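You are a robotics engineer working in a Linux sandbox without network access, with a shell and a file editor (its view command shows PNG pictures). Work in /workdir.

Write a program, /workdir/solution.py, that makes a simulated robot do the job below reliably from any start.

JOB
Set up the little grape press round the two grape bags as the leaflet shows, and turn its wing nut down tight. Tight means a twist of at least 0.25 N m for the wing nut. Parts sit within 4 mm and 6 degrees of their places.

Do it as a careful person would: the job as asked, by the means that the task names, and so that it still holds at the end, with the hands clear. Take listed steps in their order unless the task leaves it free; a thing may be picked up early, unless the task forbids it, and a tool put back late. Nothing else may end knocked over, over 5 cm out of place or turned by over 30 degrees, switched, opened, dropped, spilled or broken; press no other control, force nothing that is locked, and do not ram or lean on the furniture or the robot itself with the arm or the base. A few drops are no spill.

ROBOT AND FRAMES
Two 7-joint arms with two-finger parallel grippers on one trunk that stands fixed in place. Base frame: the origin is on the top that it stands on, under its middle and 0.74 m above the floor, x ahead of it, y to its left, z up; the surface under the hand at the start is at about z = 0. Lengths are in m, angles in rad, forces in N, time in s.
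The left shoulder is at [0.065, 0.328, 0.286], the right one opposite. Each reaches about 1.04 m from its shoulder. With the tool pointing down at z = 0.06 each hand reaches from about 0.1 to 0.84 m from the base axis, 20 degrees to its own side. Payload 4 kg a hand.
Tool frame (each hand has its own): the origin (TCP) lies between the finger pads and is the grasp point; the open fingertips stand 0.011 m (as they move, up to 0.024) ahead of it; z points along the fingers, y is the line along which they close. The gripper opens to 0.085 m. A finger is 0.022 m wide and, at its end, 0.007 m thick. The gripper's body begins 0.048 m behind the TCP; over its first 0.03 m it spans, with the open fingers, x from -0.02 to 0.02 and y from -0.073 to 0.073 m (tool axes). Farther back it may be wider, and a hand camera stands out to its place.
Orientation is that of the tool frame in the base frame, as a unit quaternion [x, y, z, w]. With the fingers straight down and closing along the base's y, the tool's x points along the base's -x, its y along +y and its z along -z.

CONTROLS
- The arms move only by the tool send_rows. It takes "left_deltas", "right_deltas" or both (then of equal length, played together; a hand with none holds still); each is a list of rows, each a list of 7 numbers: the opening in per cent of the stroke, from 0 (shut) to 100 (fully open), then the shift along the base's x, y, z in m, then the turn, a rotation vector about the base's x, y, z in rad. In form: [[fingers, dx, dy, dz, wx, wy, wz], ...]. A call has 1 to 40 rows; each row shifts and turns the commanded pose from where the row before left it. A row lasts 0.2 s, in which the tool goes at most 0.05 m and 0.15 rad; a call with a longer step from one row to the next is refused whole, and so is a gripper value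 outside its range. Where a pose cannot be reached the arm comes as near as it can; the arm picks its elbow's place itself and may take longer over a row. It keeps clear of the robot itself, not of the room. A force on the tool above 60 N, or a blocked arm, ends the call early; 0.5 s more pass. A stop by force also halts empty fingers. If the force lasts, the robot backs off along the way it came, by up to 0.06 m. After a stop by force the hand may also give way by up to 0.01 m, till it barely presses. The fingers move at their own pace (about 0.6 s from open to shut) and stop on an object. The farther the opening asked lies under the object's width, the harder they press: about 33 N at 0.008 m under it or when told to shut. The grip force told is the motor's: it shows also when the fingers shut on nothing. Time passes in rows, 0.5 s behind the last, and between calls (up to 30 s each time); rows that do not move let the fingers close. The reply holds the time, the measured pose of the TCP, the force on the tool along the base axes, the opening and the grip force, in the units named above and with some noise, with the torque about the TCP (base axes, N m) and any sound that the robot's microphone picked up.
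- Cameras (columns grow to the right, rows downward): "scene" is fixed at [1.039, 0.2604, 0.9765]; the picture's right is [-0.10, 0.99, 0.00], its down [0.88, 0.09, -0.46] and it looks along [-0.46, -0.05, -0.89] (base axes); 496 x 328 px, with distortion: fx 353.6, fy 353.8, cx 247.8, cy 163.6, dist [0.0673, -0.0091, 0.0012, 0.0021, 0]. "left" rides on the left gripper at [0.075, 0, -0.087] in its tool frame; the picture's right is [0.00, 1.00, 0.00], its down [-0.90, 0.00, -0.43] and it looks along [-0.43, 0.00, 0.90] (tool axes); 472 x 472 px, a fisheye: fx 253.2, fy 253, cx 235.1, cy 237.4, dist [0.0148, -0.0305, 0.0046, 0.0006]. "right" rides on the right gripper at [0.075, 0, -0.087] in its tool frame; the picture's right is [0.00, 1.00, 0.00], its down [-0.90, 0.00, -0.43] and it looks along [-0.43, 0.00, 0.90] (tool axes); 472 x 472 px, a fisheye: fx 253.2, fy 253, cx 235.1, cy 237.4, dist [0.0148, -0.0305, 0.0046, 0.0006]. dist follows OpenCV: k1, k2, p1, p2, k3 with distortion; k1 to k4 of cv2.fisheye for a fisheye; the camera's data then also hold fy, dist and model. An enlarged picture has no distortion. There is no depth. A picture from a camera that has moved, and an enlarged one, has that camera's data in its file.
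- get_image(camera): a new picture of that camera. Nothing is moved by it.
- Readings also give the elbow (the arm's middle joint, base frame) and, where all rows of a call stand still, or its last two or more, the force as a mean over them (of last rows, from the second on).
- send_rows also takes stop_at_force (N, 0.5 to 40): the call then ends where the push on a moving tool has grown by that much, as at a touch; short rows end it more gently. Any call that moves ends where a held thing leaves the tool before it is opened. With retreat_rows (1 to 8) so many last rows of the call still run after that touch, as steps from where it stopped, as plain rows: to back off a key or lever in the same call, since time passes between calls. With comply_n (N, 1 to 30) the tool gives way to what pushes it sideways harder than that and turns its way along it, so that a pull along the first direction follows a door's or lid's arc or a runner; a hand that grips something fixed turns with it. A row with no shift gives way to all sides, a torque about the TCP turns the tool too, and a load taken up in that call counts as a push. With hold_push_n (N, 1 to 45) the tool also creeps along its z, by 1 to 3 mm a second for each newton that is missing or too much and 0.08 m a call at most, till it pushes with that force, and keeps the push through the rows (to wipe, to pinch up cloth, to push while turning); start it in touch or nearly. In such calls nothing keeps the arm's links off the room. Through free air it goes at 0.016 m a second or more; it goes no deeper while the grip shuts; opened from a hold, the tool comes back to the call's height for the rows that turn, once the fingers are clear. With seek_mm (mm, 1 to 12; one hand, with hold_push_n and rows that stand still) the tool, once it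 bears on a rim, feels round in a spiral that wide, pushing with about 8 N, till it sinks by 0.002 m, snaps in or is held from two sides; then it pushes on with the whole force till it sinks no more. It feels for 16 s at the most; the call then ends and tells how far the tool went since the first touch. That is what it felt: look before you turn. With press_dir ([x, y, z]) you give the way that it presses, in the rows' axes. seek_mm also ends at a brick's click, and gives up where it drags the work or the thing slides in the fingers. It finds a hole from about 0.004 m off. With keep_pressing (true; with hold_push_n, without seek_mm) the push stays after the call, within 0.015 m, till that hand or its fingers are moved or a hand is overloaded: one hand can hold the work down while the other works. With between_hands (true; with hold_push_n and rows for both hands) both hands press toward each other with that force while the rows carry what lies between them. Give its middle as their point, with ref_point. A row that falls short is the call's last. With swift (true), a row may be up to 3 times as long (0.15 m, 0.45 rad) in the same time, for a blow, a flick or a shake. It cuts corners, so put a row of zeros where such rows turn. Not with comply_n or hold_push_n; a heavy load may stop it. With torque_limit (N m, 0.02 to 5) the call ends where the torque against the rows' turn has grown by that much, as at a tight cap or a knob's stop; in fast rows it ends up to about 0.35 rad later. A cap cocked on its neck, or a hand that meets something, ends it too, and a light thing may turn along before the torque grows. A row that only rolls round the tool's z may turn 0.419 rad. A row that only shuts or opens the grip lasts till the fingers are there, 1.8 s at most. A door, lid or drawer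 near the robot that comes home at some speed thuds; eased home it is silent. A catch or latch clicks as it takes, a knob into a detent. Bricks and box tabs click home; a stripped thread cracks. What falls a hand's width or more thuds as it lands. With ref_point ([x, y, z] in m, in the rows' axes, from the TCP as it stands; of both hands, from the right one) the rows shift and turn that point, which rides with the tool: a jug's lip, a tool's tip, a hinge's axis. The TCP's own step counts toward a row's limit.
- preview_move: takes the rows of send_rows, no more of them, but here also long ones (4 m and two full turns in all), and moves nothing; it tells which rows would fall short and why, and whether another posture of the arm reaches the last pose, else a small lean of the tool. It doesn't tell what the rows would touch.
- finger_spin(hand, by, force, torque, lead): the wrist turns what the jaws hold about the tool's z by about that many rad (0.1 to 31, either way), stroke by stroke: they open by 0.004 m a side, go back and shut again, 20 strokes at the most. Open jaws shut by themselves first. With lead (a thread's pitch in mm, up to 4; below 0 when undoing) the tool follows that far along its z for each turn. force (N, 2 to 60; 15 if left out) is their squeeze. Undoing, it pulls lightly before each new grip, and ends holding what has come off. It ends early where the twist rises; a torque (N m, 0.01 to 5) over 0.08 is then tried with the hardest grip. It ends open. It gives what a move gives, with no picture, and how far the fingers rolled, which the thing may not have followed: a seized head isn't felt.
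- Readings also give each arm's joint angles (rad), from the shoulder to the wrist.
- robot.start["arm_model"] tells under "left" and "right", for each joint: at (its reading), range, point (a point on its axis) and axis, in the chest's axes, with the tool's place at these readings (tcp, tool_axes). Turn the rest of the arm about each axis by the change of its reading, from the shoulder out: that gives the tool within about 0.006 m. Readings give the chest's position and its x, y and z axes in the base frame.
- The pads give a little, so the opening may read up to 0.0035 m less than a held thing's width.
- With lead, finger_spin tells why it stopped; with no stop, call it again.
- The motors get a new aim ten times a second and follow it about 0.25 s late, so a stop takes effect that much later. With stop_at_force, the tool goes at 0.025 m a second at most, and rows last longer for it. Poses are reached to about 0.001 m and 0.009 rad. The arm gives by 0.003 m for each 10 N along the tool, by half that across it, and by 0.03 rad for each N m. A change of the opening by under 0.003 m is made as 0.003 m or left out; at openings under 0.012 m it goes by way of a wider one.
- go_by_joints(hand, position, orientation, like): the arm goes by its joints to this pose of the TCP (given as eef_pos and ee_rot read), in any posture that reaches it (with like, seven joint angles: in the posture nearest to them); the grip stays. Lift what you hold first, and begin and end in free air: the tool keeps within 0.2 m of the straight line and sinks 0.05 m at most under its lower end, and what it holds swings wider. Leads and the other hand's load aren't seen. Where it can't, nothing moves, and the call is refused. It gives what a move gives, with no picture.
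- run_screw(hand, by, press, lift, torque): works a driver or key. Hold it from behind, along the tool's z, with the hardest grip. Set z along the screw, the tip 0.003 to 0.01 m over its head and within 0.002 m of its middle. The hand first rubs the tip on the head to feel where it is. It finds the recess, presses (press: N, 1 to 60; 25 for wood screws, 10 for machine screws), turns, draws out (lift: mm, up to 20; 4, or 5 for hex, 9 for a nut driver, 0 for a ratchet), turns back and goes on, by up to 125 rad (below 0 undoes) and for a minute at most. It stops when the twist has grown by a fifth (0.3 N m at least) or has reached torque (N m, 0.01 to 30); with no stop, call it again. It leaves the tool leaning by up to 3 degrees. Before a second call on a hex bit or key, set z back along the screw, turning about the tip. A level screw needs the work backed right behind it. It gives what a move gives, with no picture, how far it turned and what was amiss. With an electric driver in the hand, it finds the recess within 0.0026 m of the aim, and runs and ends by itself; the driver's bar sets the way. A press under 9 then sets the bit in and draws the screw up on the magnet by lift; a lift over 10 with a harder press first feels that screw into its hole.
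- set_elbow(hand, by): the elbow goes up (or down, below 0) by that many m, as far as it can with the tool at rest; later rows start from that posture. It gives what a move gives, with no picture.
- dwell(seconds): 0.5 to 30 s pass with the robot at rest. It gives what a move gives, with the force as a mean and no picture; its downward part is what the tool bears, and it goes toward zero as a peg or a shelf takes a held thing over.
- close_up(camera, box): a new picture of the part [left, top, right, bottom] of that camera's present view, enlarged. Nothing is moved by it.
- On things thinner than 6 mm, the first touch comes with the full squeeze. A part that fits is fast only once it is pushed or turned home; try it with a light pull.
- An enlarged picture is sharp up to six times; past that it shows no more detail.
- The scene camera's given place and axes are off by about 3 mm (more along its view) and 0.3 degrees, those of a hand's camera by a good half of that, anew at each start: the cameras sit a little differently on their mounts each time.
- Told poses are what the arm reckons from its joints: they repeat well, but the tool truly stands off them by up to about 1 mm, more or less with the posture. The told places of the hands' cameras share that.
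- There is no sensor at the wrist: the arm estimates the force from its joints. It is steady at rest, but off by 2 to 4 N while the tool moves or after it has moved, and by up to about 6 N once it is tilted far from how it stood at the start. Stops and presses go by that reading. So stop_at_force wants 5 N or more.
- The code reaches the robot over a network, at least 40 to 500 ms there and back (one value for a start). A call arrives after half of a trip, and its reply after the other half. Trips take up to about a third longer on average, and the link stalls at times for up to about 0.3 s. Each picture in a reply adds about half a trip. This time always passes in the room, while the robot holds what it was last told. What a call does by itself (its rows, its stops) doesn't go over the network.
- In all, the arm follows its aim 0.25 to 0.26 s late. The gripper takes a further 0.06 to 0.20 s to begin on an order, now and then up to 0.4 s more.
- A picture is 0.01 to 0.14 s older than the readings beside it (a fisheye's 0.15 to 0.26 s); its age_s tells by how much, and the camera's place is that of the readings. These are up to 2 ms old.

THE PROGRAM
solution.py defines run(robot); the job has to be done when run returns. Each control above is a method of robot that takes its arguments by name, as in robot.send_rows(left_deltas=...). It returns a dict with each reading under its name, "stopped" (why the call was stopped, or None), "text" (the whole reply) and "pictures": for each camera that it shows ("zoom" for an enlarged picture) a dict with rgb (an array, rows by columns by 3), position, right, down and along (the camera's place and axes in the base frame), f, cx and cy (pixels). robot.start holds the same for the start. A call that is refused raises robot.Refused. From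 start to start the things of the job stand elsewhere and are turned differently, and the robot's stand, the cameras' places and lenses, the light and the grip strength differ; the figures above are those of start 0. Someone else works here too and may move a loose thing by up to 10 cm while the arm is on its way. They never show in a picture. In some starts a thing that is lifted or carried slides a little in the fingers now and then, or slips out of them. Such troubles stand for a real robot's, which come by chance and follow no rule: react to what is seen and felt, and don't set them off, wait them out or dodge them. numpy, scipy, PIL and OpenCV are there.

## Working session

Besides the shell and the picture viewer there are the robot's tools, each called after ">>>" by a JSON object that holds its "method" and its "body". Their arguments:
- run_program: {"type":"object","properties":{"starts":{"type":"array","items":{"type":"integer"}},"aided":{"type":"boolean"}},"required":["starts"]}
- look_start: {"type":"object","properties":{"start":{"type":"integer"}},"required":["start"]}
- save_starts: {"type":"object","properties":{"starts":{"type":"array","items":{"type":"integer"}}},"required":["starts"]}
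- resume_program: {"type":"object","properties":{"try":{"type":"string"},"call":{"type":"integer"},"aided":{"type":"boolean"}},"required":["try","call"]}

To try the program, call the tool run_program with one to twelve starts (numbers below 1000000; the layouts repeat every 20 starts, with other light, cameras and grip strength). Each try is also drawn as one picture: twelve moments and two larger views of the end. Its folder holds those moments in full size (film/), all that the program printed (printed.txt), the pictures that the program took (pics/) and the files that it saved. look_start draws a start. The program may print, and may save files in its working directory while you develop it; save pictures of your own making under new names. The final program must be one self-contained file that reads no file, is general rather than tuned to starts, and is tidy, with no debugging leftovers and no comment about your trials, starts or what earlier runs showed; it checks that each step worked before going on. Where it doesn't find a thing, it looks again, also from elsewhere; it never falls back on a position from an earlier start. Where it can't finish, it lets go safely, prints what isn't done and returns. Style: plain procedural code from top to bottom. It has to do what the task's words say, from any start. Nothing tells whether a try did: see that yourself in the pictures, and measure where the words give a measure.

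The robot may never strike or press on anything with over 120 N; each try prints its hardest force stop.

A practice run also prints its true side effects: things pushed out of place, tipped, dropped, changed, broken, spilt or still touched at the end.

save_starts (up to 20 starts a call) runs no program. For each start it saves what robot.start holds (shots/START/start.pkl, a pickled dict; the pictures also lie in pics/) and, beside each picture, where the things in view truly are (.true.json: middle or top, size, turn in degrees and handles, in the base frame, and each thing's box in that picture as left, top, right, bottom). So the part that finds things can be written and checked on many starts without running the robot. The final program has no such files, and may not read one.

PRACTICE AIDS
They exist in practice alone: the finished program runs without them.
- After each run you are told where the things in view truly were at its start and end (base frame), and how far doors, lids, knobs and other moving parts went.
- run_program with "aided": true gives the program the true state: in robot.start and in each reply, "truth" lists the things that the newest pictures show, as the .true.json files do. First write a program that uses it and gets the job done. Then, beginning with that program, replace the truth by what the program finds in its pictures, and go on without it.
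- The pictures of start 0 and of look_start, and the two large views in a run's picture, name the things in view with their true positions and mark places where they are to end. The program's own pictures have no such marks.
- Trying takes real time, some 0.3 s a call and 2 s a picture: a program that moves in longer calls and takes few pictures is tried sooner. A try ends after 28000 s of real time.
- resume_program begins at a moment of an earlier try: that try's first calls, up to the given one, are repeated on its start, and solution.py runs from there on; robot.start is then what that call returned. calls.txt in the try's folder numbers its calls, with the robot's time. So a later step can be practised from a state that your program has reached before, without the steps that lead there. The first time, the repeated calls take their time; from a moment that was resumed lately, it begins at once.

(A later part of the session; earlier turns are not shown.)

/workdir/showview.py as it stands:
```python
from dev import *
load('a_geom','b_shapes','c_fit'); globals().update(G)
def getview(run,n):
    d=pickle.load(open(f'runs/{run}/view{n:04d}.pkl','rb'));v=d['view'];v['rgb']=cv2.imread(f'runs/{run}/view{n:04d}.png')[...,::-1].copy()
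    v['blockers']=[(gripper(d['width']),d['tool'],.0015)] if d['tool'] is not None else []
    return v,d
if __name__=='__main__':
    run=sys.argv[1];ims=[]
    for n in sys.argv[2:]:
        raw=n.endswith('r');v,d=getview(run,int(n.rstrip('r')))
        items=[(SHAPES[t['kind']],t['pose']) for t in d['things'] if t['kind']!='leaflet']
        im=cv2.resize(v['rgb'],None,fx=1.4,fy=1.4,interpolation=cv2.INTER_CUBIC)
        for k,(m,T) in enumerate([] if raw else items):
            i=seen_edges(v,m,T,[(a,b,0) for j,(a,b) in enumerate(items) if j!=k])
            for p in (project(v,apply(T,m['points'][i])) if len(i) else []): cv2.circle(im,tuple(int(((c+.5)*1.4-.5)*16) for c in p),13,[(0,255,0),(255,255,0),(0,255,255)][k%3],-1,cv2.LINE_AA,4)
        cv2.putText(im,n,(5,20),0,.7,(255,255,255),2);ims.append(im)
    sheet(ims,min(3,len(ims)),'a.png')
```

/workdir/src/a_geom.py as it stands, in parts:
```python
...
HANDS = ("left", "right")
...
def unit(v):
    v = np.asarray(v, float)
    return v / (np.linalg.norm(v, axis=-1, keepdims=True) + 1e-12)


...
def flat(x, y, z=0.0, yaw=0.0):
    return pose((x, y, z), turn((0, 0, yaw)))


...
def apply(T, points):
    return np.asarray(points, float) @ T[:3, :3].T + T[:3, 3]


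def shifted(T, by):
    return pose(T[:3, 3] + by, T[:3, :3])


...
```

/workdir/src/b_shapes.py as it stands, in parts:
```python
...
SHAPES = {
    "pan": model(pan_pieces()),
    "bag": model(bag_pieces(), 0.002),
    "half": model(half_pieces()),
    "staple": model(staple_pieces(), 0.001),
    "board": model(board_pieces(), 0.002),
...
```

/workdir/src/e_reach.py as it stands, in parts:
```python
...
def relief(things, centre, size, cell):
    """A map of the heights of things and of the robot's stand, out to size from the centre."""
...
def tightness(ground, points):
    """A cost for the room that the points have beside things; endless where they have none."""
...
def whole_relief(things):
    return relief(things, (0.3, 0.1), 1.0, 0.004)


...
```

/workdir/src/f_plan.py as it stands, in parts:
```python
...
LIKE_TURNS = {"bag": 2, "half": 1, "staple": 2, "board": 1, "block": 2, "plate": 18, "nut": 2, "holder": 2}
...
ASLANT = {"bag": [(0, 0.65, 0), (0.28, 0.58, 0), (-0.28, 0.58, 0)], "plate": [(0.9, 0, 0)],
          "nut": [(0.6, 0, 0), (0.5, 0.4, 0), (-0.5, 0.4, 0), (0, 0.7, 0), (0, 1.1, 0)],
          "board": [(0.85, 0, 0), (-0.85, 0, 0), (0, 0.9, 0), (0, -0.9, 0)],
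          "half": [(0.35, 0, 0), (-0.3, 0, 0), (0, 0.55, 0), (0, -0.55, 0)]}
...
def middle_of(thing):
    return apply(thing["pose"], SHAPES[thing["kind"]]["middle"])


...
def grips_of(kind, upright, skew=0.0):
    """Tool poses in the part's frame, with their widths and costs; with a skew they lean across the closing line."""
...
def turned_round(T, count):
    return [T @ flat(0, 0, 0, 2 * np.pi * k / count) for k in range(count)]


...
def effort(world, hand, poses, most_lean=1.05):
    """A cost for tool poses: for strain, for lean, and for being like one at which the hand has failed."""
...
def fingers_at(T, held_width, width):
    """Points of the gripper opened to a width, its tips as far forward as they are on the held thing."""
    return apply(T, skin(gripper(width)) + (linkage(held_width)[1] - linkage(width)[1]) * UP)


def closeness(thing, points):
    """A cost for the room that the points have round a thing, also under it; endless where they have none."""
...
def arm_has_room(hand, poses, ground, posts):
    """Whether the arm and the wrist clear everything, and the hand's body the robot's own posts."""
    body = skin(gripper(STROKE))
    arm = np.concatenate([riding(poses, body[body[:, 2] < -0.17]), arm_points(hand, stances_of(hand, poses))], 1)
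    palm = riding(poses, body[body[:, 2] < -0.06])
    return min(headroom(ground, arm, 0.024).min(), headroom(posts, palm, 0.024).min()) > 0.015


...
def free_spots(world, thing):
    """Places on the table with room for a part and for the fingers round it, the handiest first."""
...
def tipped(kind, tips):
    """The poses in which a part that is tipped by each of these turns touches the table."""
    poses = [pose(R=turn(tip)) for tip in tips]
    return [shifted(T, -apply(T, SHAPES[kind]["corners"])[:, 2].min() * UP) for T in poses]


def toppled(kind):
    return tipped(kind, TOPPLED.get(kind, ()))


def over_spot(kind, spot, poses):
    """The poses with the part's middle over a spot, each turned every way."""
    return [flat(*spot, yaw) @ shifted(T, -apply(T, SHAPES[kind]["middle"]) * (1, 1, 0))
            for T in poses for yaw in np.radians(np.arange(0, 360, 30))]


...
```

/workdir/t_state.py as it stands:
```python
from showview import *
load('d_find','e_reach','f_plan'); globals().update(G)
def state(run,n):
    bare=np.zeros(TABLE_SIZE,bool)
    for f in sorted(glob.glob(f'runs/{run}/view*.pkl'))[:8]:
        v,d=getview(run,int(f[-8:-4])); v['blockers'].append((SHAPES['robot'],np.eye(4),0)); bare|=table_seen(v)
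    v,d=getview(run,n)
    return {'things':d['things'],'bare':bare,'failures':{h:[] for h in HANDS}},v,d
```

```bash
cd /workdir && cat src/h_look.py src/hh_search.py
```

```text
# ---------------------------------------------------------------- looking

CAMERA = pose((0.075, 0, -0.087), np.array([[0, 1, 0], [-0.903, 0, -0.43], [-0.43, 0, 0.903]]).T)
COUNTS = {"pan": 1, "holder": 1, "bag": 2, "half": 2, "staple": 2, "board": 2, "block": 4, "plate": 1, "nut": 1}
UPRIGHT = {kind: [flat(0, 0, 0.004 * (kind == "staple"))] for kind in COUNTS}
# hand, bearing, reach and roll of the views from which the table is searched
OVERVIEWS = ((("left", 1.1, 0.3, 0), ("left", 0.9, 0.52, 0), ("left", 0.2, 0.56, 0), ("left", -0.5, 0.52, 0),
              ("left", -0.6, 0.3, 0), ("right", -0.5, 0.45, 0), ("right", 0.5, 0.52, 0), ("right", 0.9, 0.3, 0)),
             (("right", 0.2, 0.3, 1.5), ("right", 1.0, 0.5, -1.5), ("right", -0.6, 0.3, -1.5),
              ("left", -0.9, 0.42, 1.5), ("left", -0.2, 0.4, -1.5), ("left", 0.5, 0.4, 1.5), ("left", 1.2, 0.42, -1.5)))


def solids(things, growth=0.0):
    return [(SHAPES[thing["kind"]], thing["pose"], growth) for thing in things]


def the_press(world):
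    """The pan and the parts that are in their places."""
    return [thing for thing in world["things"] if thing["kind"] == "pan" or "step" in thing]


def lose(thing, how):
    """Notes that a thing has to be searched for, and breaks off what was being done."""
    thing["lost"] = True
    raise RuntimeError("the %s %s" % (thing["kind"], how))


def look(world, hand, points=None):
    """A picture from a hand's camera; with points, the part of it round them, enlarged."""
    robot = world["robot"]
    if points is None:
        picture = robot.get_image(camera=hand)["pictures"][hand]
    else:
        lens = dict(robot.start["pictures"][hand], pose=tool(world, hand) @ CAMERA @ world["mounts"][hand])
        pixels, limit = project(lens, points), np.array(lens["rgb"].shape[1::-1])
        half = np.clip(np.ptp(pixels, axis=0).max() / 2 + 12, 40, 170)
        centre = np.clip((pixels.min(0) + pixels.max(0)) / 2, half + 30, limit - half - 30)
        box = [int(v) for v in (*centre - half, *centre + half)]
        picture = robot.close_up(camera=hand, box=box)["pictures"]["zoom"]
    axes = Rotation.from_matrix(np.stack([picture["right"], picture["down"], picture["along"]], 1)).as_matrix()
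    told = pose(picture["position"], axes)
    own_body = [(SHAPES["robot"], np.eye(4), 0), (gripper(jaw_width(world, hand)), tool(world, hand), 0.0015)]
    return dict(picture, hand=hand, told=told, pose=told @ world["mounts"][hand], blockers=own_body)


def outline_of(thing):
    return apply(thing["pose"], SHAPES[thing["kind"]]["corners"])


def refit(world, views, thing, spans, starts=None, **options):
    """Fits a thing to the views, with the others in the way, from its pose or from the best of several starts."""
    near = solids([t for t in world["things"] if t is not thing and distance(t, thing) < 0.35], 0.0005)
    fits = [fit(views, SHAPES[thing["kind"]], T, spans, near, **options) for T in starts or [thing["pose"]]]
    return max(fits, key=lambda result: result[1] * min(result[2], 40))


def pin_down(world, view, thing, spans, guesses):
    """Fits a thing from round each guess. Colour tells like edges apart, and a pose near the first guess is liked."""
    def merit(result):
        T, share, count = result
        return (count > 20) * share + 0.5 * colour_share(view, thing["kind"], T) - min(0.1, 25 * gap(T, guesses[0])[0])

    starts = [shifted(T, (x, y, 0)) for T in guesses for x, y in ((0, 0), *circle(0.004, 4))]
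    return max((refit(world, [view], thing, spans, [T]) for T in starts), key=merit)


def choose(found, counts):
    """The likeliest things, so many of each kind; what several views agree on counts more."""
    def agree(a, b):
        turned = abs(wrap(yaw_of(a["pose"]) - yaw_of(b["pose"]), 2 * np.pi / LIKE_TURNS.get(a["kind"], 1)))
        return a["kind"] == b["kind"] and distance(a, b) < 0.02 and turned < 0.25

    def clash(a, b):
        return {a["kind"], b["kind"]} != {"staple", "holder"} and distance(a, b) < (
            0.1 if "pan" in (a["kind"], b["kind"]) else 0.03)

    chosen = []
    for thing in sorted(found, key=lambda a: -a["score"] - 0.05 * min(3, sum(agree(a, b) for b in found))):
        likely = thing["score"] > (0.4 if thing["lost"] else 0.55)
        wanted = sum(t["kind"] == thing["kind"] for t in chosen) < counts[thing["kind"]]
        if likely and wanted and not any(clash(thing, t) for t in chosen):
            chosen.append(thing)
    return chosen


def missing(world):
    """How many things of each kind are not known."""
    counts = {kind: count - sum(t["kind"] == kind for t in world["things"]) for kind, count in COUNTS.items()}
    return {kind: count for kind, count in counts.items() if count > 0}


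def survey(world):
    """Looks over the whole table from above for the things that are not known."""
    counts, views, found = missing(world), [], []
    wanted = {kind: UPRIGHT[kind] + toppled(kind) * (kind in world["fallen"]) for kind in counts}
    colours = {"print", *(LOOKS[kind][0] for kind in counts)}
    decoys = [t for t in world["things"] if colours & {piece["colour"] for piece in SHAPES[t["kind"]]["pieces"]}]
    for overviews in OVERVIEWS:
        for hand, bearing, reach, roll in overviews:
            travel(world, hand, poses_of(hand, np.array([bearing, reach, 0.42, 0, 0, roll]))[0])
            views.append(look(world, hand))
            world["bare"] |= table_seen(views[-1])
            found += [dict(thing, view=views[-1], lost=thing["kind"] in world["fallen"]) for thing in
                      find_things(views[-1], wanted, tool(world, hand)[:3, 3], 0.45, 0.0025, solids(decoys, 0.004))]
        if sum(thing["score"] > 0.68 for thing in choose(found, counts)) == sum(counts.values()):
            break
    world["things"] += choose(found, {kind: count + 2 * (kind in world["fallen"]) for kind, count in counts.items()})
    if not any(thing["kind"] == "leaflet" for thing in world["things"]):
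        world["things"].append(find_leaflet(views, world["bare"]))


def sharpen(world):
    """Fits each newly found thing to the view that it was found in."""
    for thing in world["things"]:
        view = thing.pop("view", None)
        if view and thing["kind"] != "pan":
            view["pose"] = view["told"] @ world["mounts"][view["hand"]]
            T, share, _ = refit(world, [view], thing, freedom((0.008, 0.008, 0), (0, 0, 9)))
            if share > 0.5:
                thing["pose"] = T


def calibrate(world, hand):
    """Finds how a hand's camera truly sits, and where the pan is, from three views of the pan."""
    pan, shape, views = the_pan(world), SHAPES["pan"], []
    for roll in (-1.9, 0, 1.9):
        hover_over(world, hand, pan["pose"][:3, 3], roll)
        views.append(look(world, hand, apply(pan["pose"], np.c_[circle(0.125), np.full(24, 0.05)])))
    spans = freedom((0.008, 0.008, 0.005), (0.3, 0.3, 6))
    for yaws in ((0,), np.radians(np.arange(0, 360, 10))):
        rough = refit(world, views[1:2], pan, spans, [pan["pose"] @ flat(0, 0, 0, yaw) for yaw in yaws])[0]
        starts = [flat(*rough[:2, 3] + by, z, yaw_of(rough))
                  for by in circle(0.003, 3) for z in np.linspace(-0.015, 0.015, 7)]
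        fits = [refit(world, [view], pan, spans, starts) for view in views]
        if np.mean([share for _, share, _ in fits]) > 0.8:
            break
    expect(min(share for _, share, _ in fits) < 0.6 and "the pan is not seen clearly")
    note("calibrate", hand, [(round(f[1], 2), f[2]) for f in fits])
    first = flat(*fits[1][0][:2, 3], 0, yaw_of(fits[1][0]))
    normal = np.diag(np.repeat([0.003, 0.003, 0.1, 0.0004, 0.0004, 0.0004], 3) ** -2.0)
    right = np.zeros(18)
    for n, (view, (T, _, _)) in enumerate(zip(views, fits)):
        profile = edge_profiles(view, shape, T, 0.002)
        rest, weight = pull(profile, np.zeros(len(profile["index"])), 1.5)
        rest += ((profile["points"] - apply(first, shape["points"][profile["index"]])) * profile["slope"]).sum(1)
        own, axes = -twist_slope(profile, view["pose"][:3, 3]), view["pose"][:3, :3]
        slope = np.c_[own[:, :3] @ axes, own[:, 3:] @ axes, twist_slope(profile, first[:3, 3])[:, [0, 1, 5]],
                      np.kron(np.eye(3)[n], own[:, :3])]
        normal += slope.T @ (weight[:, None] * slope) / 4
        right += slope.T @ (weight * rest) / 4
    x = np.linalg.solve(normal, right)
    world["mounts"][hand] = world["mounts"][hand] @ pose(x[:3], turn(x[3:6]))
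    pan["pose"] = twisted(first, np.array([x[6], x[7], 0, 0, 0, x[8]]), first[:3, 3])
    note("  mount", x[:3] * 1000, np.degrees(x[3:6]), "pan", pan["pose"][:2, 3], np.degrees(yaw_of(pan["pose"])), x[9:] * 1000)


def locate(world, hand, thing):
    """Brings a loose thing's pose up to date from the hand's camera. Returns whether it was seen."""
    view, kind, guesses = look(world, hand), thing["kind"], [thing["pose"]]
    if thing.get("astray"):
        spans = freedom((0.003, 0.003, 0.003), (3, 3, 5))
    else:
        spans = freedom((0.003, 0.003, 0), (0, 0, 8))
        blockers = solids([t for t in world["things"] if t is not thing and t["kind"] != "holder"])
        found = find_things(view, {kind: UPRIGHT[kind]}, middle_of(thing), 0.22, 0.002, blockers)
        guesses += [t["pose"] for t in found if t["score"] > 0.5]
    T, share, count = pin_down(world, view, thing, spans, guesses)
    note("locate", kind, round(share, 2), count, len(guesses), 1000 * gap(T, thing["pose"])[0])
    if share < 0.6 or count <= 20:
        return False
    thing["pose"] = min(alike(kind, T), key=lambda option: gap(option, thing["pose"])[1])
    return True


def hover_over(world, hand, point, roll):
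    """Takes the hand to where its camera looks down on a point, clear of the robot's posts and of all things."""
    spots = np.concatenate([circle(radius, 24, point[:2]) for radius in np.arange(0, 0.3, 0.015)])
    point = np.r_[spots[np.argmax((from_posts(spots) > 0.2) & (spots[:, 0] > min(0.06, point[0] - 1e-6)))], 0]
    bearing, reach = stances_of(hand, pose(point, DOWN))[0, :2]
    stance = np.array([bearing, min(reach, 0.65), 0.3, 0, 0, roll])
    poses = poses_of(hand, raised(np.tile(stance, (5, 1)), np.linspace(0.3, 0.46, 5)))
    room = headroom(whole_relief(world["things"]), riding(poses, skin(gripper(STROKE))[::3]), 0.024)
    travel(world, hand, poses[np.argmax(np.minimum(room, 0.02))])


def look_for(world, hand, thing):
    """Looks from higher up, and from several sides, for a thing that is not where it was."""
    for roll in () if thing.get("astray") else (0, 1.8, -1.8):
        hover_over(world, hand, middle_of(thing), roll)
        if locate(world, hand, thing):
            return
    lose(thing, "is not where it was")


def sight_load(world, hand, views):
    """Finds how the load sits between the fingers. Returns whether it is seen there."""
    load, T = world["load"], tool(world, hand)
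    expect(not holds(world, hand) and "the %s has left the fingers" % load["kind"])
    shape, before, pads = SHAPES[load["kind"]], T @ load["held"], apply(T, 0.015 * UP)
    spans = freedom((0.006, 0.0015, 0.006), (2.5, 8, 2.5), T[:3, :3])
    slides = list(itertools.product((0, -0.01, 0.01), (0,), (0, 0.01), (0,), (0, -0.25, 0.25, -0.5, 0.5), (0,)))
    for some in (slides[:1], slides):
        starts = [twisted(before, (np.reshape(slide, (2, 3)) @ T[:3, :3].T).ravel(), pads) for slide in some]
        found, share, _ = max((fit(views, shape, start, spans, about=pads) for start in starts),
                              key=lambda result: result[1] * min(result[2], 100))
        if share > 0.75:
            break
    # One picture tells depth poorly: the first after the grip shows by how much, and only a clear slide changes it.
    sight = T[:3, :3] @ turn((0, -0.63, 0))
    across, _, depth = (apply(found @ inv(before), pads) - pads) @ sight
    swung = gap(found, before)[1] > 0.15
    if load["depth_error"] is None:
        load["depth_error"] = 0.0015 if swung or abs(across) > 0.002 else np.clip(depth, -0.002, 0.006)
    slid = swung or abs(across) > 0.0015 or abs(depth - load["depth_error"]) > 0.004
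    found = fit(views, shape, shifted(found, -(load["depth_error"] if slid else depth) * sight[:, 2]),
                freedom((0.0015, 0.0015, 0.0004), (2.5, 3, 2.5), sight), about=pads, search=False)[0]
    note("load", load["kind"], round(share, 2), 0, len(some), np.array([across, depth]) * 1000, (apply(inv(T) @ found @ inv(load["held"]), (0, 0, 0.015)) - (0, 0, 0.015)) * 1000, np.degrees(rotvec((inv(T) @ found @ inv(load["held"]))[:3, :3])), "w", jaw_width(world, hand))
    if share > 0.5:
        load["pose"], load["held"] = found, inv(T) @ found
    return share > 0.5


def joined(things, frame):
    """One model of several things, in the given frame."""
    pieces = []
    for thing in things:
        T = inv(frame) @ thing["pose"]
        for piece in SHAPES[thing["kind"]]["pieces"]:
            lines, normals = piece["lines"] @ T[:3, :3].T, piece["normals"] @ T[:3, :3].T
            lines[:, :2] += T[:3, 3]
            pieces.append(dict(piece, lines=lines, normals=normals, offsets=piece["offsets"] + normals @ T[:3, 3],
                               corners=apply(T, piece["corners"]), middle=apply(T, piece["middle"])))
    return model(pieces)


def move_press(world, T):
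    """Notes a new pose of the pan, and of all that stands in it."""
    pan, level = the_pan(world), flat(*T[:2, 3], 0, yaw_of(T))
    for thing in (t for t in world["things"] if "step" in t):
        thing["pose"] = level @ inv(pan["pose"]) @ thing["pose"]
    pan["pose"] = level


def sight_press(world, views):
    """Brings the pose of the press up to date, as this camera sees it."""
    before = the_pan(world)["pose"]
    marks = [thing for thing in the_press(world) if thing["kind"] in ("pan", "half")]
    others = [t for t in world["things"] if not any(t is mark for mark in marks)]
    spans = freedom((0.003, 0.003, 0), (0, 0, 1.5))
    T, share, _ = fit(views, joined(marks, before), before, spans, solids(others, 0.001))
    note("press", round(share, 2), 0, (T[:3, 3] - before[:3, 3]) * 1000, T[2, 3] * 1000, np.degrees(wrap(yaw_of(T) - yaw_of(before))))
    if share < 0.5:
        lose(the_pan(world), "is not where it was")
    move_press(world, T)


# ---------------------------------------------------------------- searching for a part that has fallen

SEARCH_RADIUS = 0.15
# how many turns about its length leave a part as it was
LIKE_ROLLS = {"block": 4, "bag": 2}


def unexplained(view, known):
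    """A mask of a view without the edges of the known things."""
    mask = np.ones(view["rgb"].shape[:2], np.uint8)
    for shape, T, _ in known:
        index = seen_edges(view, shape, T, [other for other in known if other[1] is not T])
        points, runs = apply(T, shape["points"][index]), 0.0016 * shape["runs"][index] @ T[:3, :3].T
        if len(index):
            strokes = np.stack([project(view, points - runs), project(view, points + runs)], 1)
            cv2.polylines(mask, np.int32(np.rint(strokes)), False, 0, 4)
    return mask


def clues(view, kind, known, blur):
    """Maps of a view: where it shows a kind's colours, and edges of eight directions that no known thing explains."""
    rows, cols = np.indices(view["rgb"].shape[:2])
    rays = np.dstack([(cols - view["cx"]) / view["f"], (rows - view["cy"]) / view["f"], np.ones(rows.shape)])
    own = np.isin(colours_at(view, apply(view["pose"], rays)), [CODES[name] for name in LOOKS[kind]])
    image = cv2.GaussianBlur(view["rgb"].astype(np.float32), (0, 0), 1.0)
    brightness = image.mean(2, keepdims=True) + 25
    down, right = (2 * change @ CONTRAST / brightness for change in np.gradient(image, axis=(0, 1)))
    width = 0.6 * blur * view["f"] / view["pose"][2, 3]
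    disc = cv2.getStructuringElement(cv2.MORPH_ELLIPSE, (2 * int(width) + 1,) * 2)
    bearings = np.arange(8) * np.pi / 8
    strength = np.array([np.linalg.norm(np.cos(a) * down - np.sin(a) * right, axis=2) for a in bearings])
    strength = np.maximum(strength - np.roll(strength, 4, 0) * 2, 0) * unexplained(view, known)
    edges = [cv2.GaussianBlur(cv2.dilate(np.float32(s ** 2 / (s ** 2 + 0.07 ** 2)), disc), (0, 0), width)
             for s in strength]
    return {"view": view, "colour": cv2.GaussianBlur(np.float32(own), (0, 0), width / 1.2), "edges": np.array(edges)}


def pixels_in(view, poses, points):
    """The columns and rows at which an enlarged view shows the points of a model in each of the poses."""
    seen = riding(np.float32(inv(view["pose"]) @ poses), np.float32(points))
    return seen[..., :2] * (view["f"] / np.maximum(seen[..., 2:], 0.01)) + np.float32([view["cx"], view["cy"]])


def looked_up(maps, pixels, *layer):
    cols, rows = np.moveaxis(np.clip(np.rint(pixels), 0, np.array(maps.shape[:-3:-1]) - 1).astype(int), -1, 0)
    return maps[(*layer, rows, cols)]


def colour_match(shape, poses, all_clues):
    points = np.array([0.7 * corner + 0.3 * piece["middle"] for piece in shape["pieces"]
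                       if piece["solid"] and piece["colour"] != "pale" for corner in piece["corners"]])
    points = points[np.linspace(0, len(points) - 1, min(20, len(points))).astype(int)]
    return np.mean([looked_up(c["colour"], pixels_in(c["view"], poses, points)).mean(1) for c in all_clues], 0)


def edge_match(shape, poses, all_clues):
    """For each pose, how well the model's outline and creases lie on unexplained edges."""
    some = np.linspace(0, len(shape["points"]) - 1, 240).astype(int)
    points, faces, total = shape["points"][some], shape["faces"][some], 0
    for c in all_clues:
        eyes = np.einsum("pji,pj->pi", poses[:, :3, :3], c["view"]["pose"][:3, 3] - poses[:, :3, 3])
        front, back = (eyes @ faces[:, k].T > (faces[:, k] * points).sum(1) for k in (0, 1))
        shown = (front != back) | (shape["crease"][some] & front)
        pixels = pixels_in(c["view"], poses, points)
        along = pixels_in(c["view"], poses, points + 0.002 * shape["runs"][some]) - pixels
        weight = shown * np.hypot(along[..., 0], along[..., 1])
        layer = np.rint(np.arctan2(along[..., 1], along[..., 0]) * 8 / np.pi).astype(int) % 8
        total += (looked_up(c["edges"], pixels, layer) * weight).sum(1) / (weight.sum(1) + 1e-6)
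    return total / len(all_clues)


def landings(shape, R, spots, ground):
    """The poses in which a model, turned so, comes down on the relief with its middle over each spot.

    Pins that stand upright may go into holes."""
    bears = np.array([piece["colour"] != "pale" or R[2, 2] < 0.97 for piece in shape["pieces"]])
    corners = np.concatenate([piece["corners"] for piece in itertools.compress(shape["pieces"], bears)])
    edges = shape["points"][bears[shape["owner"]]]
    points = (np.r_[corners[::len(corners) // 80 + 1], edges[::len(edges) // 120 + 1]] - shape["middle"]) @ R.T
    heights = (heights_under(ground, spots[:, None] + points[:, :2], 0) - points[:, 2]).max(1)
    heights = np.maximum(heights, ((shape["middle"] - shape["corners"]) @ R[2]).max())
    poses = np.tile(pose(R=R), (len(spots), 1, 1))
    poses[:, :3, 3] = np.c_[spots, heights] - R @ shape["middle"]
    return poses


def leaders(shape, poses, scores, count):
    """The best poses that are not alike."""
    marks = riding(poses, shape["middle"] + shape["radius"] * np.r_[np.eye(3), -np.eye(3)]).reshape(len(poses), -1)
    order, chosen = np.argsort(-scores)[:4000], []
    while len(order) and len(chosen) < count:
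        chosen.append(order[0])
        order = order[np.abs(marks[order] - marks[order[0]]).max(1) > 0.25 * shape["radius"]]
    return poses[chosen]


def attitudes(kind, all_of_them):
    """Turns in which a part may lie: those in which it rests on level ground, or all."""
    tips = [np.zeros(3), *TOPPLED.get(kind, ())]
    if all_of_them:
        tilts = np.arange(0.28, np.pi / min(2, LIKE_ROLLS.get(kind, 1)), 0.28)
        tips = [tilt * np.array([np.cos(a), np.sin(a), 0])
                for tilt in tilts for a in np.arange(0, 2 * np.pi / LIKE_TURNS[kind], 0.28 / np.sin(tilt))]
    yaws = np.linspace(0, 2 * np.pi, 24 if all_of_them else 48, endpoint=False)
    return [turn(yaw * UP) @ turn(tip) for tip in tips for yaw in yaws]


def righted(kind, T):
    """Of the poses in which a part looks the same, the most upright."""
    middle, count = SHAPES[kind]["middle"], LIKE_ROLLS.get(kind, 1)
    return max((T @ twisted(np.eye(4), np.array([0, 0, 0, 2 * np.pi * k / count, 0, 0]), middle) for k in range(count)),
               key=lambda option: option[2, 2])


def search_views(views, kind, centre, others, places):
    """The pose of a part that lies in one of the places, or anyhow near the centre, and how sure it is."""
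    shape, known, random = SHAPES[kind], solids(others, 0.0005), np.random.default_rng(0)
    ground, size = relief(others, centre, 0.3, 0.0015), shape["radius"]
    coarse, fine = ([clues(view, kind, known, blur) for view in views] for blur in (0.002 + 0.04 * size, 0.0017))
    step = 0.003 + 0.05 * size
    spots = np.mgrid[-SEARCH_RADIUS:SEARCH_RADIUS:step, -SEARCH_RADIUS:SEARCH_RADIUS:step].reshape(2, -1).T
    spots, best = centre[:2] + spots[np.hypot(*spots.T) < SEARCH_RADIUS], (0.0, np.eye(4))

    def rated(poses, all_clues):
        return edge_match(shape, poses, all_clues) + 0.6 * colour_match(shape, poses, all_clues)

    for all_of_them in (False,) if kind == "pan" else (False, True):
        poses = []
        for R in attitudes(kind, all_of_them):
            options = landings(shape, R, spots, ground)
            colour = colour_match(shape, options, coarse)
            options = options[colour >= max(0.8 * colour.max(), np.sort(colour)[-300])]
            poses += list(options[np.argsort(-rated(options, coarse))[:2]])
        poses = leaders(shape, np.array(poses), rated(np.array(poses), coarse), 40)
        scales = np.outer(np.linspace(0, 1, 150) ** 0.3, np.repeat([0.6 * step, 0.11], 3))
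        for spread, count in ((1, 40), (0.7, 30), (0.5, 20), (0.35, 12), (0.25, 8)):
            all_clues = coarse if spread > 0.5 else fine
            for k, T in enumerate(poses):
                twists = spread * scales * random.normal(size=scales.shape)
                options = np.array([twisted(T, twist, apply(T, shape["middle"])) for twist in twists])
                poses[k] = options[rated(options, all_clues).argmax()]
            poses = leaders(shape, poses, rated(poses, all_clues), count)
        for T in [*poses, *places]:
            T, share, count = fit(views, shape, T, freedom((0.003, 0.003, 0.004), (5, 5, 5)), known)
            sure = min(1, count / 100) * (0.6 * share + 0.25 * rated(T[None], fine)[0])
            if "GUESS" in globals(): note("guess", round(share, 2), count, round(sure, 2), edge_match(shape, T[None], fine), colour_match(shape, T[None], fine), apply(T, shape["middle"]), round(np.degrees(np.arccos(righted(kind, T)[2, 2]))))
            best = max(best, (sure, righted(kind, T)), key=lambda result: result[0])
        if best[0] > 0.8:
            break
    return best[1], best[0]


def views_round(world, point):
    """Up to three enlarged views of what lies round a point, from different sides."""
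    views = []
    hands = sorted(HANDS, key=lambda hand: abs(np.linalg.norm((point - SHOULDERS[hand])[:2]) - 0.4))
    for hand, roll in itertools.product(hands, (0, 1.9, -1.9)):
        if len(views) < 3 and succeeds(world, 1, hover_over, hand, point, roll):
            views.append(look(world, hand, point + np.c_[circle(0.16), np.full(24, 0.05)]))
    return views


def search_for(world, thing):
    """Looks closely for a thing that is not where it should be. Returns the views if it is found."""
    kind, middle = thing["kind"], middle_of(thing)
    others = [t for t in world["things"]
              if t is not thing and not t.get("lost") and not (kind == "pan" and "step" in t)]
    places = [the_pan(world)["pose"] @ place for step in open_steps(world)[:1] if STEPS[step][0] == kind
              for _, place in free_places(world, step)]
    for _ in range(2):
        point = middle * (1, 1, 0)
        views = views_round(world, point)
        T, sure = search_views(views, kind, point, others, places) if views else (thing["pose"], 0)
        middle = apply(T, SHAPES[kind]["middle"])
        note("SEARCH", kind, round(sure, 2), middle, round(np.degrees(np.arccos(min(1, T[2, 2])))), [(t["centre"], t["yaw"], t.get("tilt")) for t in DEV.get("truth", []) if kind in t["name"]])
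        if not 0.5 < sure < 0.8 or np.linalg.norm((middle - point)[:2]) < 0.08:
            break
    if sure < 0.58:
        return None
    level = flat(*middle[:2], 0, yaw_of(T)) @ shifted(UPRIGHT[kind][0], -SHAPES[kind]["middle"] * (1, 1, 0))
    landed = landings(SHAPES[kind], T[:3, :3], middle[None, :2], relief(others, point, 0.3, 0.0015))[0]
    T = landed if gap(T, landed)[0] < 0.006 else T
    astray = kind != "pan" and (gap(T, level)[0] > 0.003 or gap(T, level)[1] > 0.1)
    if kind == "pan":
        move_press(world, level)
    thing.update(pose=T if astray else level, astray=astray, lost=False)
    return views
```

```bash
cd /workdir && cat src/d_find.py; cat src/x_dev.py
```

```text
# ---------------------------------------------------------------- finding things by colour and outline

# log(red / green), log(blue / green) and log(green), each against the table's, and how much they spread
COLOURS = {"table": ((0, 0, -0.15), (0.06, 0.05, 0.45)), "red": ((0.95, -0.14, -0.6), (0.16, 0.08, 0.6)),
           "purple": ((0.6, 0.08, -0.5), (0.13, 0.06, 0.6)), "wood": ((0.48, -0.39, -0.3), (0.09, 0.09, 0.55)),
           "yellow": ((0.48, -0.9, 0), (0.12, 0.18, 0.55)), "dark": ((0.19, -0.11, -0.8), (0.07, 0.06, 0.35)),
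           "pale": ((0.24, -0.19, 0.25), (0.06, 0.07, 0.3))}
CODES = {name: code for code, name in enumerate(COLOURS)}
LOOKS = {"pan": ("red",), "bag": ("purple",), "half": ("wood", "dark"), "staple": ("yellow",), "board": ("wood",),
         "block": ("wood",), "plate": ("dark",), "nut": ("red",), "holder": ("wood", "yellow")}
YAWS = {"pan": range(0, 360, 6), "half": range(0, 360, 10), "board": range(0, 360, 10), "plate": (0,)}
TABLE_LOW, TABLE_CELL, TABLE_SIZE = np.array([-0.35, -0.9]), 0.005, (290, 400)


def colours_at(view, points):
    """The code of the colour that a view shows at each point; -1 outside of the picture."""
    if "shades" not in view:
        rgb = cv2.GaussianBlur(view["rgb"].astype(np.float32), (0, 0), 0.6) + 4
        blue = rgb[(rgb[..., 2] > 1.25 * rgb[..., 0]) & (rgb[..., 1] > 40)]
        red, green, blue = np.moveaxis(np.log(rgb / (np.median(blue, 0) if len(blue) else 100)), 2, 0)
        view["shades"] = np.dstack([red - green, blue - green, green])
    pixels = project(view, points.reshape(-1, 3))
    shades = sample(view["shades"], pixels)
    misfits = [(((shades - mean) / spread) ** 2).sum(1) for mean, spread in np.float32(list(COLOURS.values()))]
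    return np.where(in_picture(view, pixels), np.argmin(misfits, 0), -1).reshape(points.shape[:-1])


def colour_share(view, kind, T):
    """The share of a part's body, in a pose, over which a view shows the part's colours."""
    points = np.concatenate([0.9 * piece["corners"] + 0.1 * piece["middle"] for piece in SHAPES[kind]["pieces"]
                             if piece["solid"] and piece["colour"] != "pale"])
    return np.isin(colours_at(view, apply(T, points)), [CODES[name] for name in LOOKS[kind]]).mean()


def ground_grid(low, cell, size):
    return np.dstack([low + cell * np.moveaxis(np.mgrid[:size[0], :size[1]], 0, 2), np.zeros(size)])


def from_above(view, grid, blockers=()):
    """The colours of a view laid out over the table top; -1 where a known thing hides it."""
    codes, coarse = colours_at(view, grid), grid[1::3, 1::3]
    covered = hidden(coarse.reshape(-1, 3), view["pose"][:3, 3], [*blockers, *view["blockers"]])
    covered = cv2.resize(covered.reshape(coarse.shape[:2]).astype(np.float32), codes.shape[::-1])
    return np.where(covered > 0.2, -1, codes)


def shadow(shape, T, eye, cell):
    """A model's outline as it covers the table from the eye: a mask, and the place of its first cell."""
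    def cast(points):
        points = apply(T, points)
        return eye[:2] + (points[:, :2] - eye[:2]) * eye[2] / np.maximum(eye[2] - points[:, 2:], 0.3 * eye[2])

    pieces = [piece for piece in shape["pieces"] if piece["colour"] not in (None, "pale")]
    corners = cast(np.concatenate([piece["corners"] for piece in pieces]))
    low = corners.min(0) - 6 * cell
    mask = np.zeros((np.ptp(corners, axis=0) / cell).astype(int) + 13, np.uint8)
    for piece in pieces:
        for ring in [piece["corners"]] if piece["solid"] else piece["rings"]:
            cells = np.rint(16 * (cast(ring) - low)[:, ::-1] / cell).astype(np.int32)
            cv2.fillPoly(mask, [cv2.convexHull(cells) if piece["solid"] else cells], 1, shift=4)
    return mask, low


def match_blob(kind, rests, eye, codes, blob, low, cell):
    """Poses in which a part would explain a patch of its colour: score, pose and the cells that it claims."""
    shape, own = SHAPES[kind], np.isin(codes, [CODES[name] for name in LOOKS[kind]])
    cases = [own, codes == CODES["table"], codes == -1, codes == CODES["pale"]]
    inside = np.select(cases, [1, -1, 0, -0.5], -0.2).astype(np.float32)
    around = np.select(cases, [-1, 1, 0, 0], 0.8 if kind == "staple" else 0.4).astype(np.float32)
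    spot, found = low + cell * blob.mean(0), []
    for T in (flat(0, 0, 0, np.radians(yaw)) @ rest for rest in rests
              for yaw in (YAWS.get(kind, range(0, 180, 10)) if rest[2, 2] > 0.99 else range(0, 360, 10))):
        middle = apply(T, shape["middle"] * (1, 1, 0.5 if kind == "pan" else 1))
        shrink = 1 - middle[2] / eye[2]
        T = shifted(T, np.r_[eye[:2] + (spot - eye[:2]) * shrink - middle[:2], 0])
        mask, corner = shadow(shape, T, eye, cell)
        if not 0.12 < len(blob) / mask.sum() < 25:
            continue
        core = cv2.erode(mask, np.ones((2, 2), np.uint8)) if mask.sum() > 60 else mask
        band = cv2.dilate(mask, np.ones((7, 7), np.uint8)) - mask
        slack = np.maximum(np.ptp(blob, axis=0) - mask.shape, 0) // 2 + np.array(mask.shape) // 4 + 3
        a = np.maximum(np.rint((corner - low) / cell).astype(int) - slack, 0)
        window = tuple(slice(i, i + n) for i, n in zip(a, mask.shape + 2 * slack))
        if (np.array(inside[window].shape) < mask.shape).any():
            continue
        scores = sum(cv2.matchTemplate(signs[window], np.float32(weights / weights.sum() / 2), cv2.TM_CCORR)
                     for signs, weights in ((inside, core), (around, band)))
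        at = a + np.unravel_index(scores.argmax(), scores.shape)
        cells = tuple((np.argwhere(mask) + at).T)
        found.append((scores.max(), kind, shifted(T, np.r_[(low + cell * at - corner) * shrink, 0]),
                      tuple(index[own[cells]] for index in cells)))
    return found


def find_things(view, wanted, centre, size, cell, blockers=()):
    """What a view shows, out to size from the centre, of the wanted kinds (each with the ways that it may rest)."""
    low, count = np.asarray(centre)[:2] - size, int(2 * size / cell)
    codes, guesses = from_above(view, ground_grid(low, cell, (count, count)), blockers), []
    near_table = cv2.dilate((codes == CODES["table"]).astype(np.uint8), np.ones((int(0.06 / cell),) * 2, np.uint8))
    for kind, rests in wanted.items():
        patches = cv2.morphologyEx((codes == CODES[LOOKS[kind][0]]).astype(np.uint8), cv2.MORPH_OPEN, np.ones((2, 2)))
        patches = cv2.morphologyEx(patches, cv2.MORPH_CLOSE, np.ones((5, 5) if kind == "half" else (2, 2)))
        _, labels, stats, _ = cv2.connectedComponentsWithStats(patches)
        least_area = 0.02 * SHAPES[kind]["radius"] ** 2 + 1e-4
        for label in np.flatnonzero(stats[1:, cv2.CC_STAT_AREA] * cell ** 2 > least_area):
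            blob = np.argwhere(labels == label + 1)
            if near_table[tuple(blob.T)].mean() > (0.3 if kind == "pan" else 0.6):
                guesses += match_blob(kind, rests, view["pose"][:3, 3], codes, blob, low, cell)
    claimed, found = np.zeros((2, *codes.shape), bool), []
    for score, kind, T, cells in sorted(guesses, key=lambda guess: -guess[0]):
        taken = claimed[int(kind == "staple")]
        if score > 0.4 and len(cells[0]) and taken[cells].mean() < 0.25:
            taken[cells] = True
            found.append({"kind": kind, "pose": T, "score": float(score)})
    return found


def table_seen(view):
    """The cells of the table map in which a view shows bare table."""
    return from_above(view, ground_grid(TABLE_LOW, TABLE_CELL, TABLE_SIZE)) == CODES["table"]


def on_table(table, points):
    cells = np.clip(np.rint((points[..., :2] - TABLE_LOW) / TABLE_CELL).astype(int), 0, np.array(TABLE_SIZE) - 1)
    return table[cells[..., 0], cells[..., 1]]


def table_top(bare):
    """The whole of the table, from the cells that were seen bare."""
    patches = cv2.morphologyEx(np.uint8(bare), cv2.MORPH_OPEN, np.ones((5, 5)))
    _, labels, stats, _ = cv2.connectedComponentsWithStats(patches)
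    cells = np.argwhere((labels > 0) & (stats[labels, cv2.CC_STAT_AREA] > 500))[:, ::-1]
    top = np.zeros(TABLE_SIZE, np.uint8)
    if len(cells):
        cv2.fillPoly(top, [cv2.convexHull(np.int32(cells))], 1)
    return cv2.erode(top, np.ones((7, 7), np.uint8)) > 0


def find_leaflet(views, table):
    """The leaflet: a pale sheet with rows of drawings that rises from a straight line on the table."""
    def placed(guesses, points):
        c, s = np.cos(guesses[:, 2:]), np.sin(guesses[:, 2:])
        return np.dstack([guesses[:, :1] + c * points[:, 0] - s * points[:, 1],
                          guesses[:, 1:2] + s * points[:, 0] + c * points[:, 1], 0 * c + points[:, 2]])

    def on_foot(guesses):
        front, back = (placed(guesses, np.c_[np.linspace(-0.19, 0.19, 7), np.full(7, y), np.zeros(7)])
                       for y in (-0.115, -0.08))
        return on_table(table, front).mean(1) - on_table(table, back).mean(1)

    def rated(guesses):
        total = on_foot(guesses)
        for view in views:
            paper, ink = (colours_at(view, placed(guesses, points)) for points in (blanks, drawings))
            total += 0.5 * ((paper == CODES["pale"]).mean(1) - (paper == CODES["table"]).mean(1)
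                            + np.isin(ink, (CODES["red"], CODES["wood"])).mean(1)
                            - np.isin(ink, (CODES["pale"], CODES["table"])).mean(1))
        return total

    drawings = np.array([piece["middle"] for piece in SHAPES["leaflet"]["pieces"] if piece["colour"] == "print"])
    blanks = apply(LEAFLET_FACE, [(x, y, 0) for x in (-0.2, -0.103, 0, 0.1, 0.2) for y in (0.015, 0.11, 0.2, 0.295)])
    guesses = np.mgrid[-0.15:0.9:0.015, -0.7:0.9:0.015, 0:2 * np.pi:np.pi / 30].reshape(3, -1).T
    guesses = guesses[np.argsort(-on_foot(guesses))[:8000]]
    for step in (0.007, 0.003):
        best = guesses[np.argsort(-rated(guesses))[:12]]
        guesses = (best[:, None] + np.mgrid[-2:3, -2:3, -2:3].reshape(3, -1).T * (step, step, 4 * step)).reshape(-1, 3)
    scores = rated(guesses)
    x, y, yaw = guesses[scores.argmax()]
    return {"kind": "leaflet", "pose": flat(x, y, 0, yaw), "score": scores.max()}


import pickle, time, os, json
np.set_printoptions(precision=2, suppress=True, linewidth=200)
DEV = {"calls": 0}


def _word(w):
    try:
        if isinstance(w, (np.ndarray, float, tuple)):
            return np.round(w, 3).tolist()
    except Exception:
        pass
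    return str(w).replace("np.float64", "")


def note(*words):
    with open("notes.txt", "a") as f:
        print("[%d]" % DEV["calls"], *map(_word, words), file=f)


class Counting:
    def __init__(self, robot):
        self._r = robot
    def __getattr__(self, name):
        value = getattr(self._r, name)
        if name in ("start", "Refused"):
            return DEV.get("start", value) if name == "start" else value
        def call(**kw):
            DEV["calls"] += 1
            reply = value(**kw)
            if "truth" in reply:
                DEV["truth"] = reply["truth"]
            if "sound" in reply["text"] or "heard" in reply["text"]:
                note("SOUND", [l for l in reply["text"].split("\n") if "sound" in l or "heard" in l])
            return reply
        return call


_look = look
def look(world, camera, points=None):
    view = _look(world, camera, points)
    keep = {k: v for k, v in view.items() if k not in ("blockers", "rgb")}
    cv2.imwrite("view%04d.png" % DEV["calls"], view["rgb"][..., ::-1])
    pickle.dump({"view": keep, "things": [{k: v for k, v in t.items() if k != "view"} for t in world["things"]],
                 "load": [t is world["load"] for t in world["things"]], "truth": DEV.get("truth"),
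                 "tool": tool(world, camera) if camera in HANDS else None, "width": jaw_width(world, camera) if camera in HANDS else None},
                open("view%04d.pkl" % DEV["calls"], "wb"))
    return view


_run = run
def run(robot):
    try:
        _run(Counting(robot))
    except Exception:
        import traceback
        note("CRASH", traceback.format_exc())
        print("CRASH", traceback.format_exc()[-300:])
```

```bash
cd /workdir && cat ed.py && cat > t_why.py <<'EOF'
from t_state import *
world,v,d=state('037_start160',40)
kind=sys.argv[1]; skew=float(sys.argv[2])
rest=toppled(kind)[-1]
thing=[t for t in world['things'] if t['kind']==kind][0]
spot=free_spots(world,thing)[0]
T=flat(*spot,0.3)@shifted(rest,-apply(rest,SHAPES[kind]['middle'])*(1,1,0)); thing['pose']=T
grips,widths,costs=grips_of(kind,False); takes=grips_of(kind,False,skew)[0]
others=[t for t in world['things'] if t is not thing]; picks=T@takes
with_it,without=(relief(some,T[:3,3],0.3,0.001) for some in (others+[thing],others))
e=np.minimum(effort(world,'left',picks),effort(world,'right',picks))
seen=set()
for i in np.flatnonzero(np.isfinite(e)):
    lean=np.degrees(np.arccos(-picks[i][2,2]))
    if lean<45: continue
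    z=picks[i][:3,2]; out=(apply(picks[i],(0,0,0))-middle_of(thing))[:2]
    inward=-unit(z[:2])@unit(out)
    if inward<0.95: continue
    key=(round(widths[i],3),round(lean),round(costs[i],1))
    if key in seen: continue
    seen.add(key)
    shut=fingers_at(picks[i],widths[i],widths[i])
    print(key,'shut low %.1f'%(1000*shut[:,2].min()),[(round(1000*o),round(1000*fingers_at(picks[i],widths[i],widths[i]+o)[:,2].min(),1),closeness(thing,fingers_at(picks[i],widths[i],widths[i]+o)),tightness(with_it,fingers_at(picks[i],widths[i],widths[i]+o))) for o in (0.012,0.02,0.03)])
EOF
python t_why.py plate 0.6 | head -20
```

```text
def sub(fn, a, b):
    fn='/workdir/src/'+fn+'.py'; s=open(fn).read(); assert s.count(a)==1, (fn,s.count(a),a); open(fn,'w').write(s.replace(a,b))
def cut(fn, a, b, new=''):
    fn='/workdir/src/'+fn+'.py'; s=open(fn).read(); i=s.index(a); j=s.index(b,i) if b else len(s); open(fn,'w').write(s[:i]+new+s[j:]); return s[i:j]
(np.float64(0.036), 48, np.float64(0.0)) shut low -14.6 [(12, np.float64(-17.3), inf, inf), (20, np.float64(-19.1), inf, inf), (30, np.float64(-21.4), inf, inf)]
(np.float64(0.036), 48, np.float64(0.2)) shut low -12.6 [(12, np.float64(-15.3), inf, inf), (20, np.float64(-17.1), inf, inf), (30, np.float64(-19.4), inf, inf)]
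(np.float64(0.036), 48, np.float64(0.7)) shut low -10.6 [(12, np.float64(-13.3), inf, inf), (20, np.float64(-15.1), inf, inf), (30, np.float64(-17.4), inf, inf)]
(np.float64(0.036), 48, np.float64(1.7)) shut low -8.6 [(12, np.float64(-11.3), inf, inf), (20, np.float64(-13.1), inf, inf), (30, np.float64(-15.4), inf, inf)]
(np.float64(0.036), 52, np.float64(0.0)) shut low -14.0 [(12, np.float64(-16.5), inf, inf), (20, np.float64(-18.2), inf, inf), (30, np.float64(-20.3), inf, inf)]
(np.float64(0.036), 52, np.float64(0.2)) shut low -12.1 [(12, np.float64(-14.7), inf, inf), (20, np.float64(-16.3), inf, inf), (30, np.float64(-18.4), inf, inf)]
(np.float64(0.036), 52, np.float64(0.7)) shut low -10.3 [(12, np.float64(-12.8), inf, inf), (20, np.float64(-14.5), inf, inf), (30, np.float64(-16.6), inf, inf)]
(np.float64(0.036), 52, np.float64(1.7)) shut low -8.5 [(12, np.float64(-11.0), inf, inf), (20, np.float64(-12.7), inf, inf), (30, np.float64(-14.8), inf, inf)]
(np.float64(0.036), 56, np.float64(0.0)) shut low -16.2 [(12, np.float64(-17.1), inf, inf), (20, np.float64(-18.0), inf, inf), (30, np.float64(-19.3), inf, inf)]
(np.float64(0.036), 56, np.float64(0.2)) shut low -14.5 [(12, np.float64(-15.5), inf, inf), (20, np.float64(-16.3), inf, inf), (30, np.float64(-17.6), inf, inf)]
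(np.float64(0.036), 56, np.float64(0.7)) shut low -12.9 [(12, np.float64(-13.8), inf, inf), (20, np.float64(-14.6), inf, inf), (30, np.float64(-16.0), inf, inf)]
(np.float64(0.036), 56, np.float64(1.7)) shut low -11.2 [(12, np.float64(-12.1), inf, inf), (20, np.float64(-13.0), inf, inf), (30, np.float64(-14.3), inf, inf)]
(np.float64(0.006), 56, np.float64(0.2)) shut low 9.5 [(12, np.float64(4.6), inf, inf), (20, np.float64(1.3), 1.2, inf), (30, np.float64(-2.9), 0.4, inf)]
(np.float64(0.006), 56, np.float64(0.7)) shut low 11.2 [(12, np.float64(6.3), inf, inf), (20, np.float64(3.0), 1.2, inf), (30, np.float64(-1.2), 0.4, inf)]
(np.float64(0.006), 56, np.float64(1.7)) shut low 12.9 [(12, np.float64(7.9), inf, inf), (20, np.float64(4.6), 1.2, inf), (30, np.float64(0.5), 0.4, inf)]
(np.float64(0.006), 56, np.float64(0.0)) shut low 7.8 [(12, np.float64(2.9), inf, inf), (20, np.float64(-0.4), 3.0, inf), (30, np.float64(-4.6), 0.4, inf)]
```

```bash
cd /workdir && cat >> t_why.py <<'EOF'
print('---')
whole,posts=whole_relief(others),whole_relief([])
aslant=[X for r in tipped(kind,ASLANT[kind]) for X in turned_round(r,min(12,LIKE_TURNS[kind]))]
stops=over_spot(kind,spot,aslant); there=without
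good=[i for i in np.flatnonzero(np.isfinite(e)) if widths[i]<0.013 and np.isfinite(closeness(thing,fingers_at(picks[i],widths[i],widths[i]+0.02))) and fingers_at(picks[i],widths[i],widths[i]+0.02)[:,2].min()>0.002]
print(len(good))
for i in good[:12]:
    pts=fingers_at(picks[i],widths[i],widths[i]+0.02)
    hand=min(HANDS,key=lambda h:effort(world,h,picks[i][None])[0])
    P=np.array(stops)@grips[i]; ee=effort(world,hand,P); k=ee.argmin()
    print(i,hand,'entry',tightness(with_it,pts-0.03*picks[i][:3,2]),[ (tightness(without,pts-b*picks[i][:3,2]),closeness(thing,pts-b*picks[i][:3,2])) for b in (0,.01,.02)],'room',arm_has_room(hand,picks[i][None],whole,posts),'target',ee[k].round(1),np.degrees(np.arccos(-P[:,2,2])).min().round(),tightness(there,fingers_at(P[k],widths[i],widths[i]+.006)))
EOF
python t_why.py plate 0.6 | sed -n '/---/,$p'; python t_why.py board 0.6 | cut -c1-200 | grep -v '^(np.float64(0.02)'
```

```text
---
251
5910 left entry inf [(inf, 3.0), (inf, inf), (inf, 1.2)] room False target 1.0 40.0 0.0
5914 left entry inf [(inf, 3.0), (inf, 3.0), (inf, 0.4)] room False target 1.0 40.0 0.0
5915 left entry inf [(inf, 3.0), (inf, 3.0), (inf, 0.0)] room False target 1.0 40.0 0.0
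5918 left entry inf [(inf, 3.0), (inf, 3.0), (inf, 0.4)] room False target 0.9 39.0 0.0
5919 left entry inf [(inf, 3.0), (inf, 3.0), (inf, 0.0)] room False target 0.9 39.0 0.0
5922 left entry inf [(inf, 1.2), (inf, 1.2), (inf, 0.0)] room False target 0.9 38.0 0.0
5923 left entry inf [(inf, 1.2), (inf, 1.2), (inf, 0.0)] room False target 0.9 38.0 0.0
5926 left entry 3.0 [(inf, 1.2), (inf, 1.2), (3.0, 0.0)] room False target 0.9 39.0 0.0
5927 left entry 3.0 [(inf, 1.2), (inf, 1.2), (3.0, 0.0)] room False target 0.9 39.0 0.0
5930 left entry 0.4 [(1.2, 1.2), (0.4, 1.2), (0.4, 0.0)] room False target 1.0 40.0 0.0
5931 left entry 0.4 [(1.2, 1.2), (0.4, 0.4), (0.4, 0.0)] room False target 1.0 40.0 0.0
5970 right entry 0.0 [(0.0, 3.0), (0.0, 3.0), (0.0, 0.4)] room False target 1.0 40.0 0.0
(np.float64(0.012), 56, np.float64(0.0)) shut low 6.3 [(12, np.float64(1.4), inf, inf), (20, np.float64(-1.9), 3.0, inf), (30, np.float64(-6.0), 0.4, inf)]
(np.float64(0.012), 56, np.float64(0.2)) shut low 8.0 [(12, np.float64(3.1), inf, inf), (20, np.float64(-0.2), 1.2, inf), (30, np.float64(-4.3), 0.4, inf)]
(np.float64(0.012), 56, np.float64(0.7)) shut low 9.7 [(12, np.float64(4.8), inf, inf), (20, np.float64(1.5), 1.2, inf), (30, np.float64(-2.6), 0.0, inf)]
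(np.float64(0.012), 56, np.float64(1.7)) shut low 11.4 [(12, np.float64(6.5), 3.0, inf), (20, np.float64(3.2), 1.2, inf), (30, np.float64(-1.0), 0.0, inf)]
---
52
4431 left entry 0.0 [(0.0, 3.0), (0.0, 3.0), (0.0, 0.0)] room False target 1.2 44.0 0.0
5791 left entry inf [(inf, 3.0), (inf, 3.0), (inf, 0.0)] room False target 1.9 56.0 inf
6243 left entry 0.0 [(inf, 1.2), (inf, 0.4), (0.0, 0.0)] room False target 1.1 41.0 0.4
6271 left entry inf [(inf, 1.2), (inf, 0.4), (inf, 0.0)] room False target 1.9 56.0 inf
6275 left entry inf [(inf, 1.2), (inf, 0.4), (inf, 0.0)] room False target 1.8 54.0 inf
6279 left entry inf [(inf, 1.2), (inf, 1.2), (inf, 0.0)] room False target 1.6 51.0 inf
6283 left entry inf [(inf, 1.2), (inf, 3.0), (inf, 0.0)] room False target 1.4 47.0 inf
6287 left entry inf [(inf, 3.0), (inf, 3.0), (inf, 0.0)] room False target 1.2 44.0 inf
6751 left entry inf [(inf, 1.2), (inf, 0.0), (inf, 0.0)] room False target 1.9 56.0 inf
6755 left entry inf [(inf, 1.2), (inf, 0.0), (inf, 0.0)] room False target 1.8 54.0 inf
6759 left entry inf [(inf, 0.4), (inf, 0.0), (inf, 0.0)] room False target 1.6 51.0 inf
6763 left entry inf [(inf, 0.4), (inf, 0.0), (inf, 0.0)] room False target 1.4 47.0 1.2
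```

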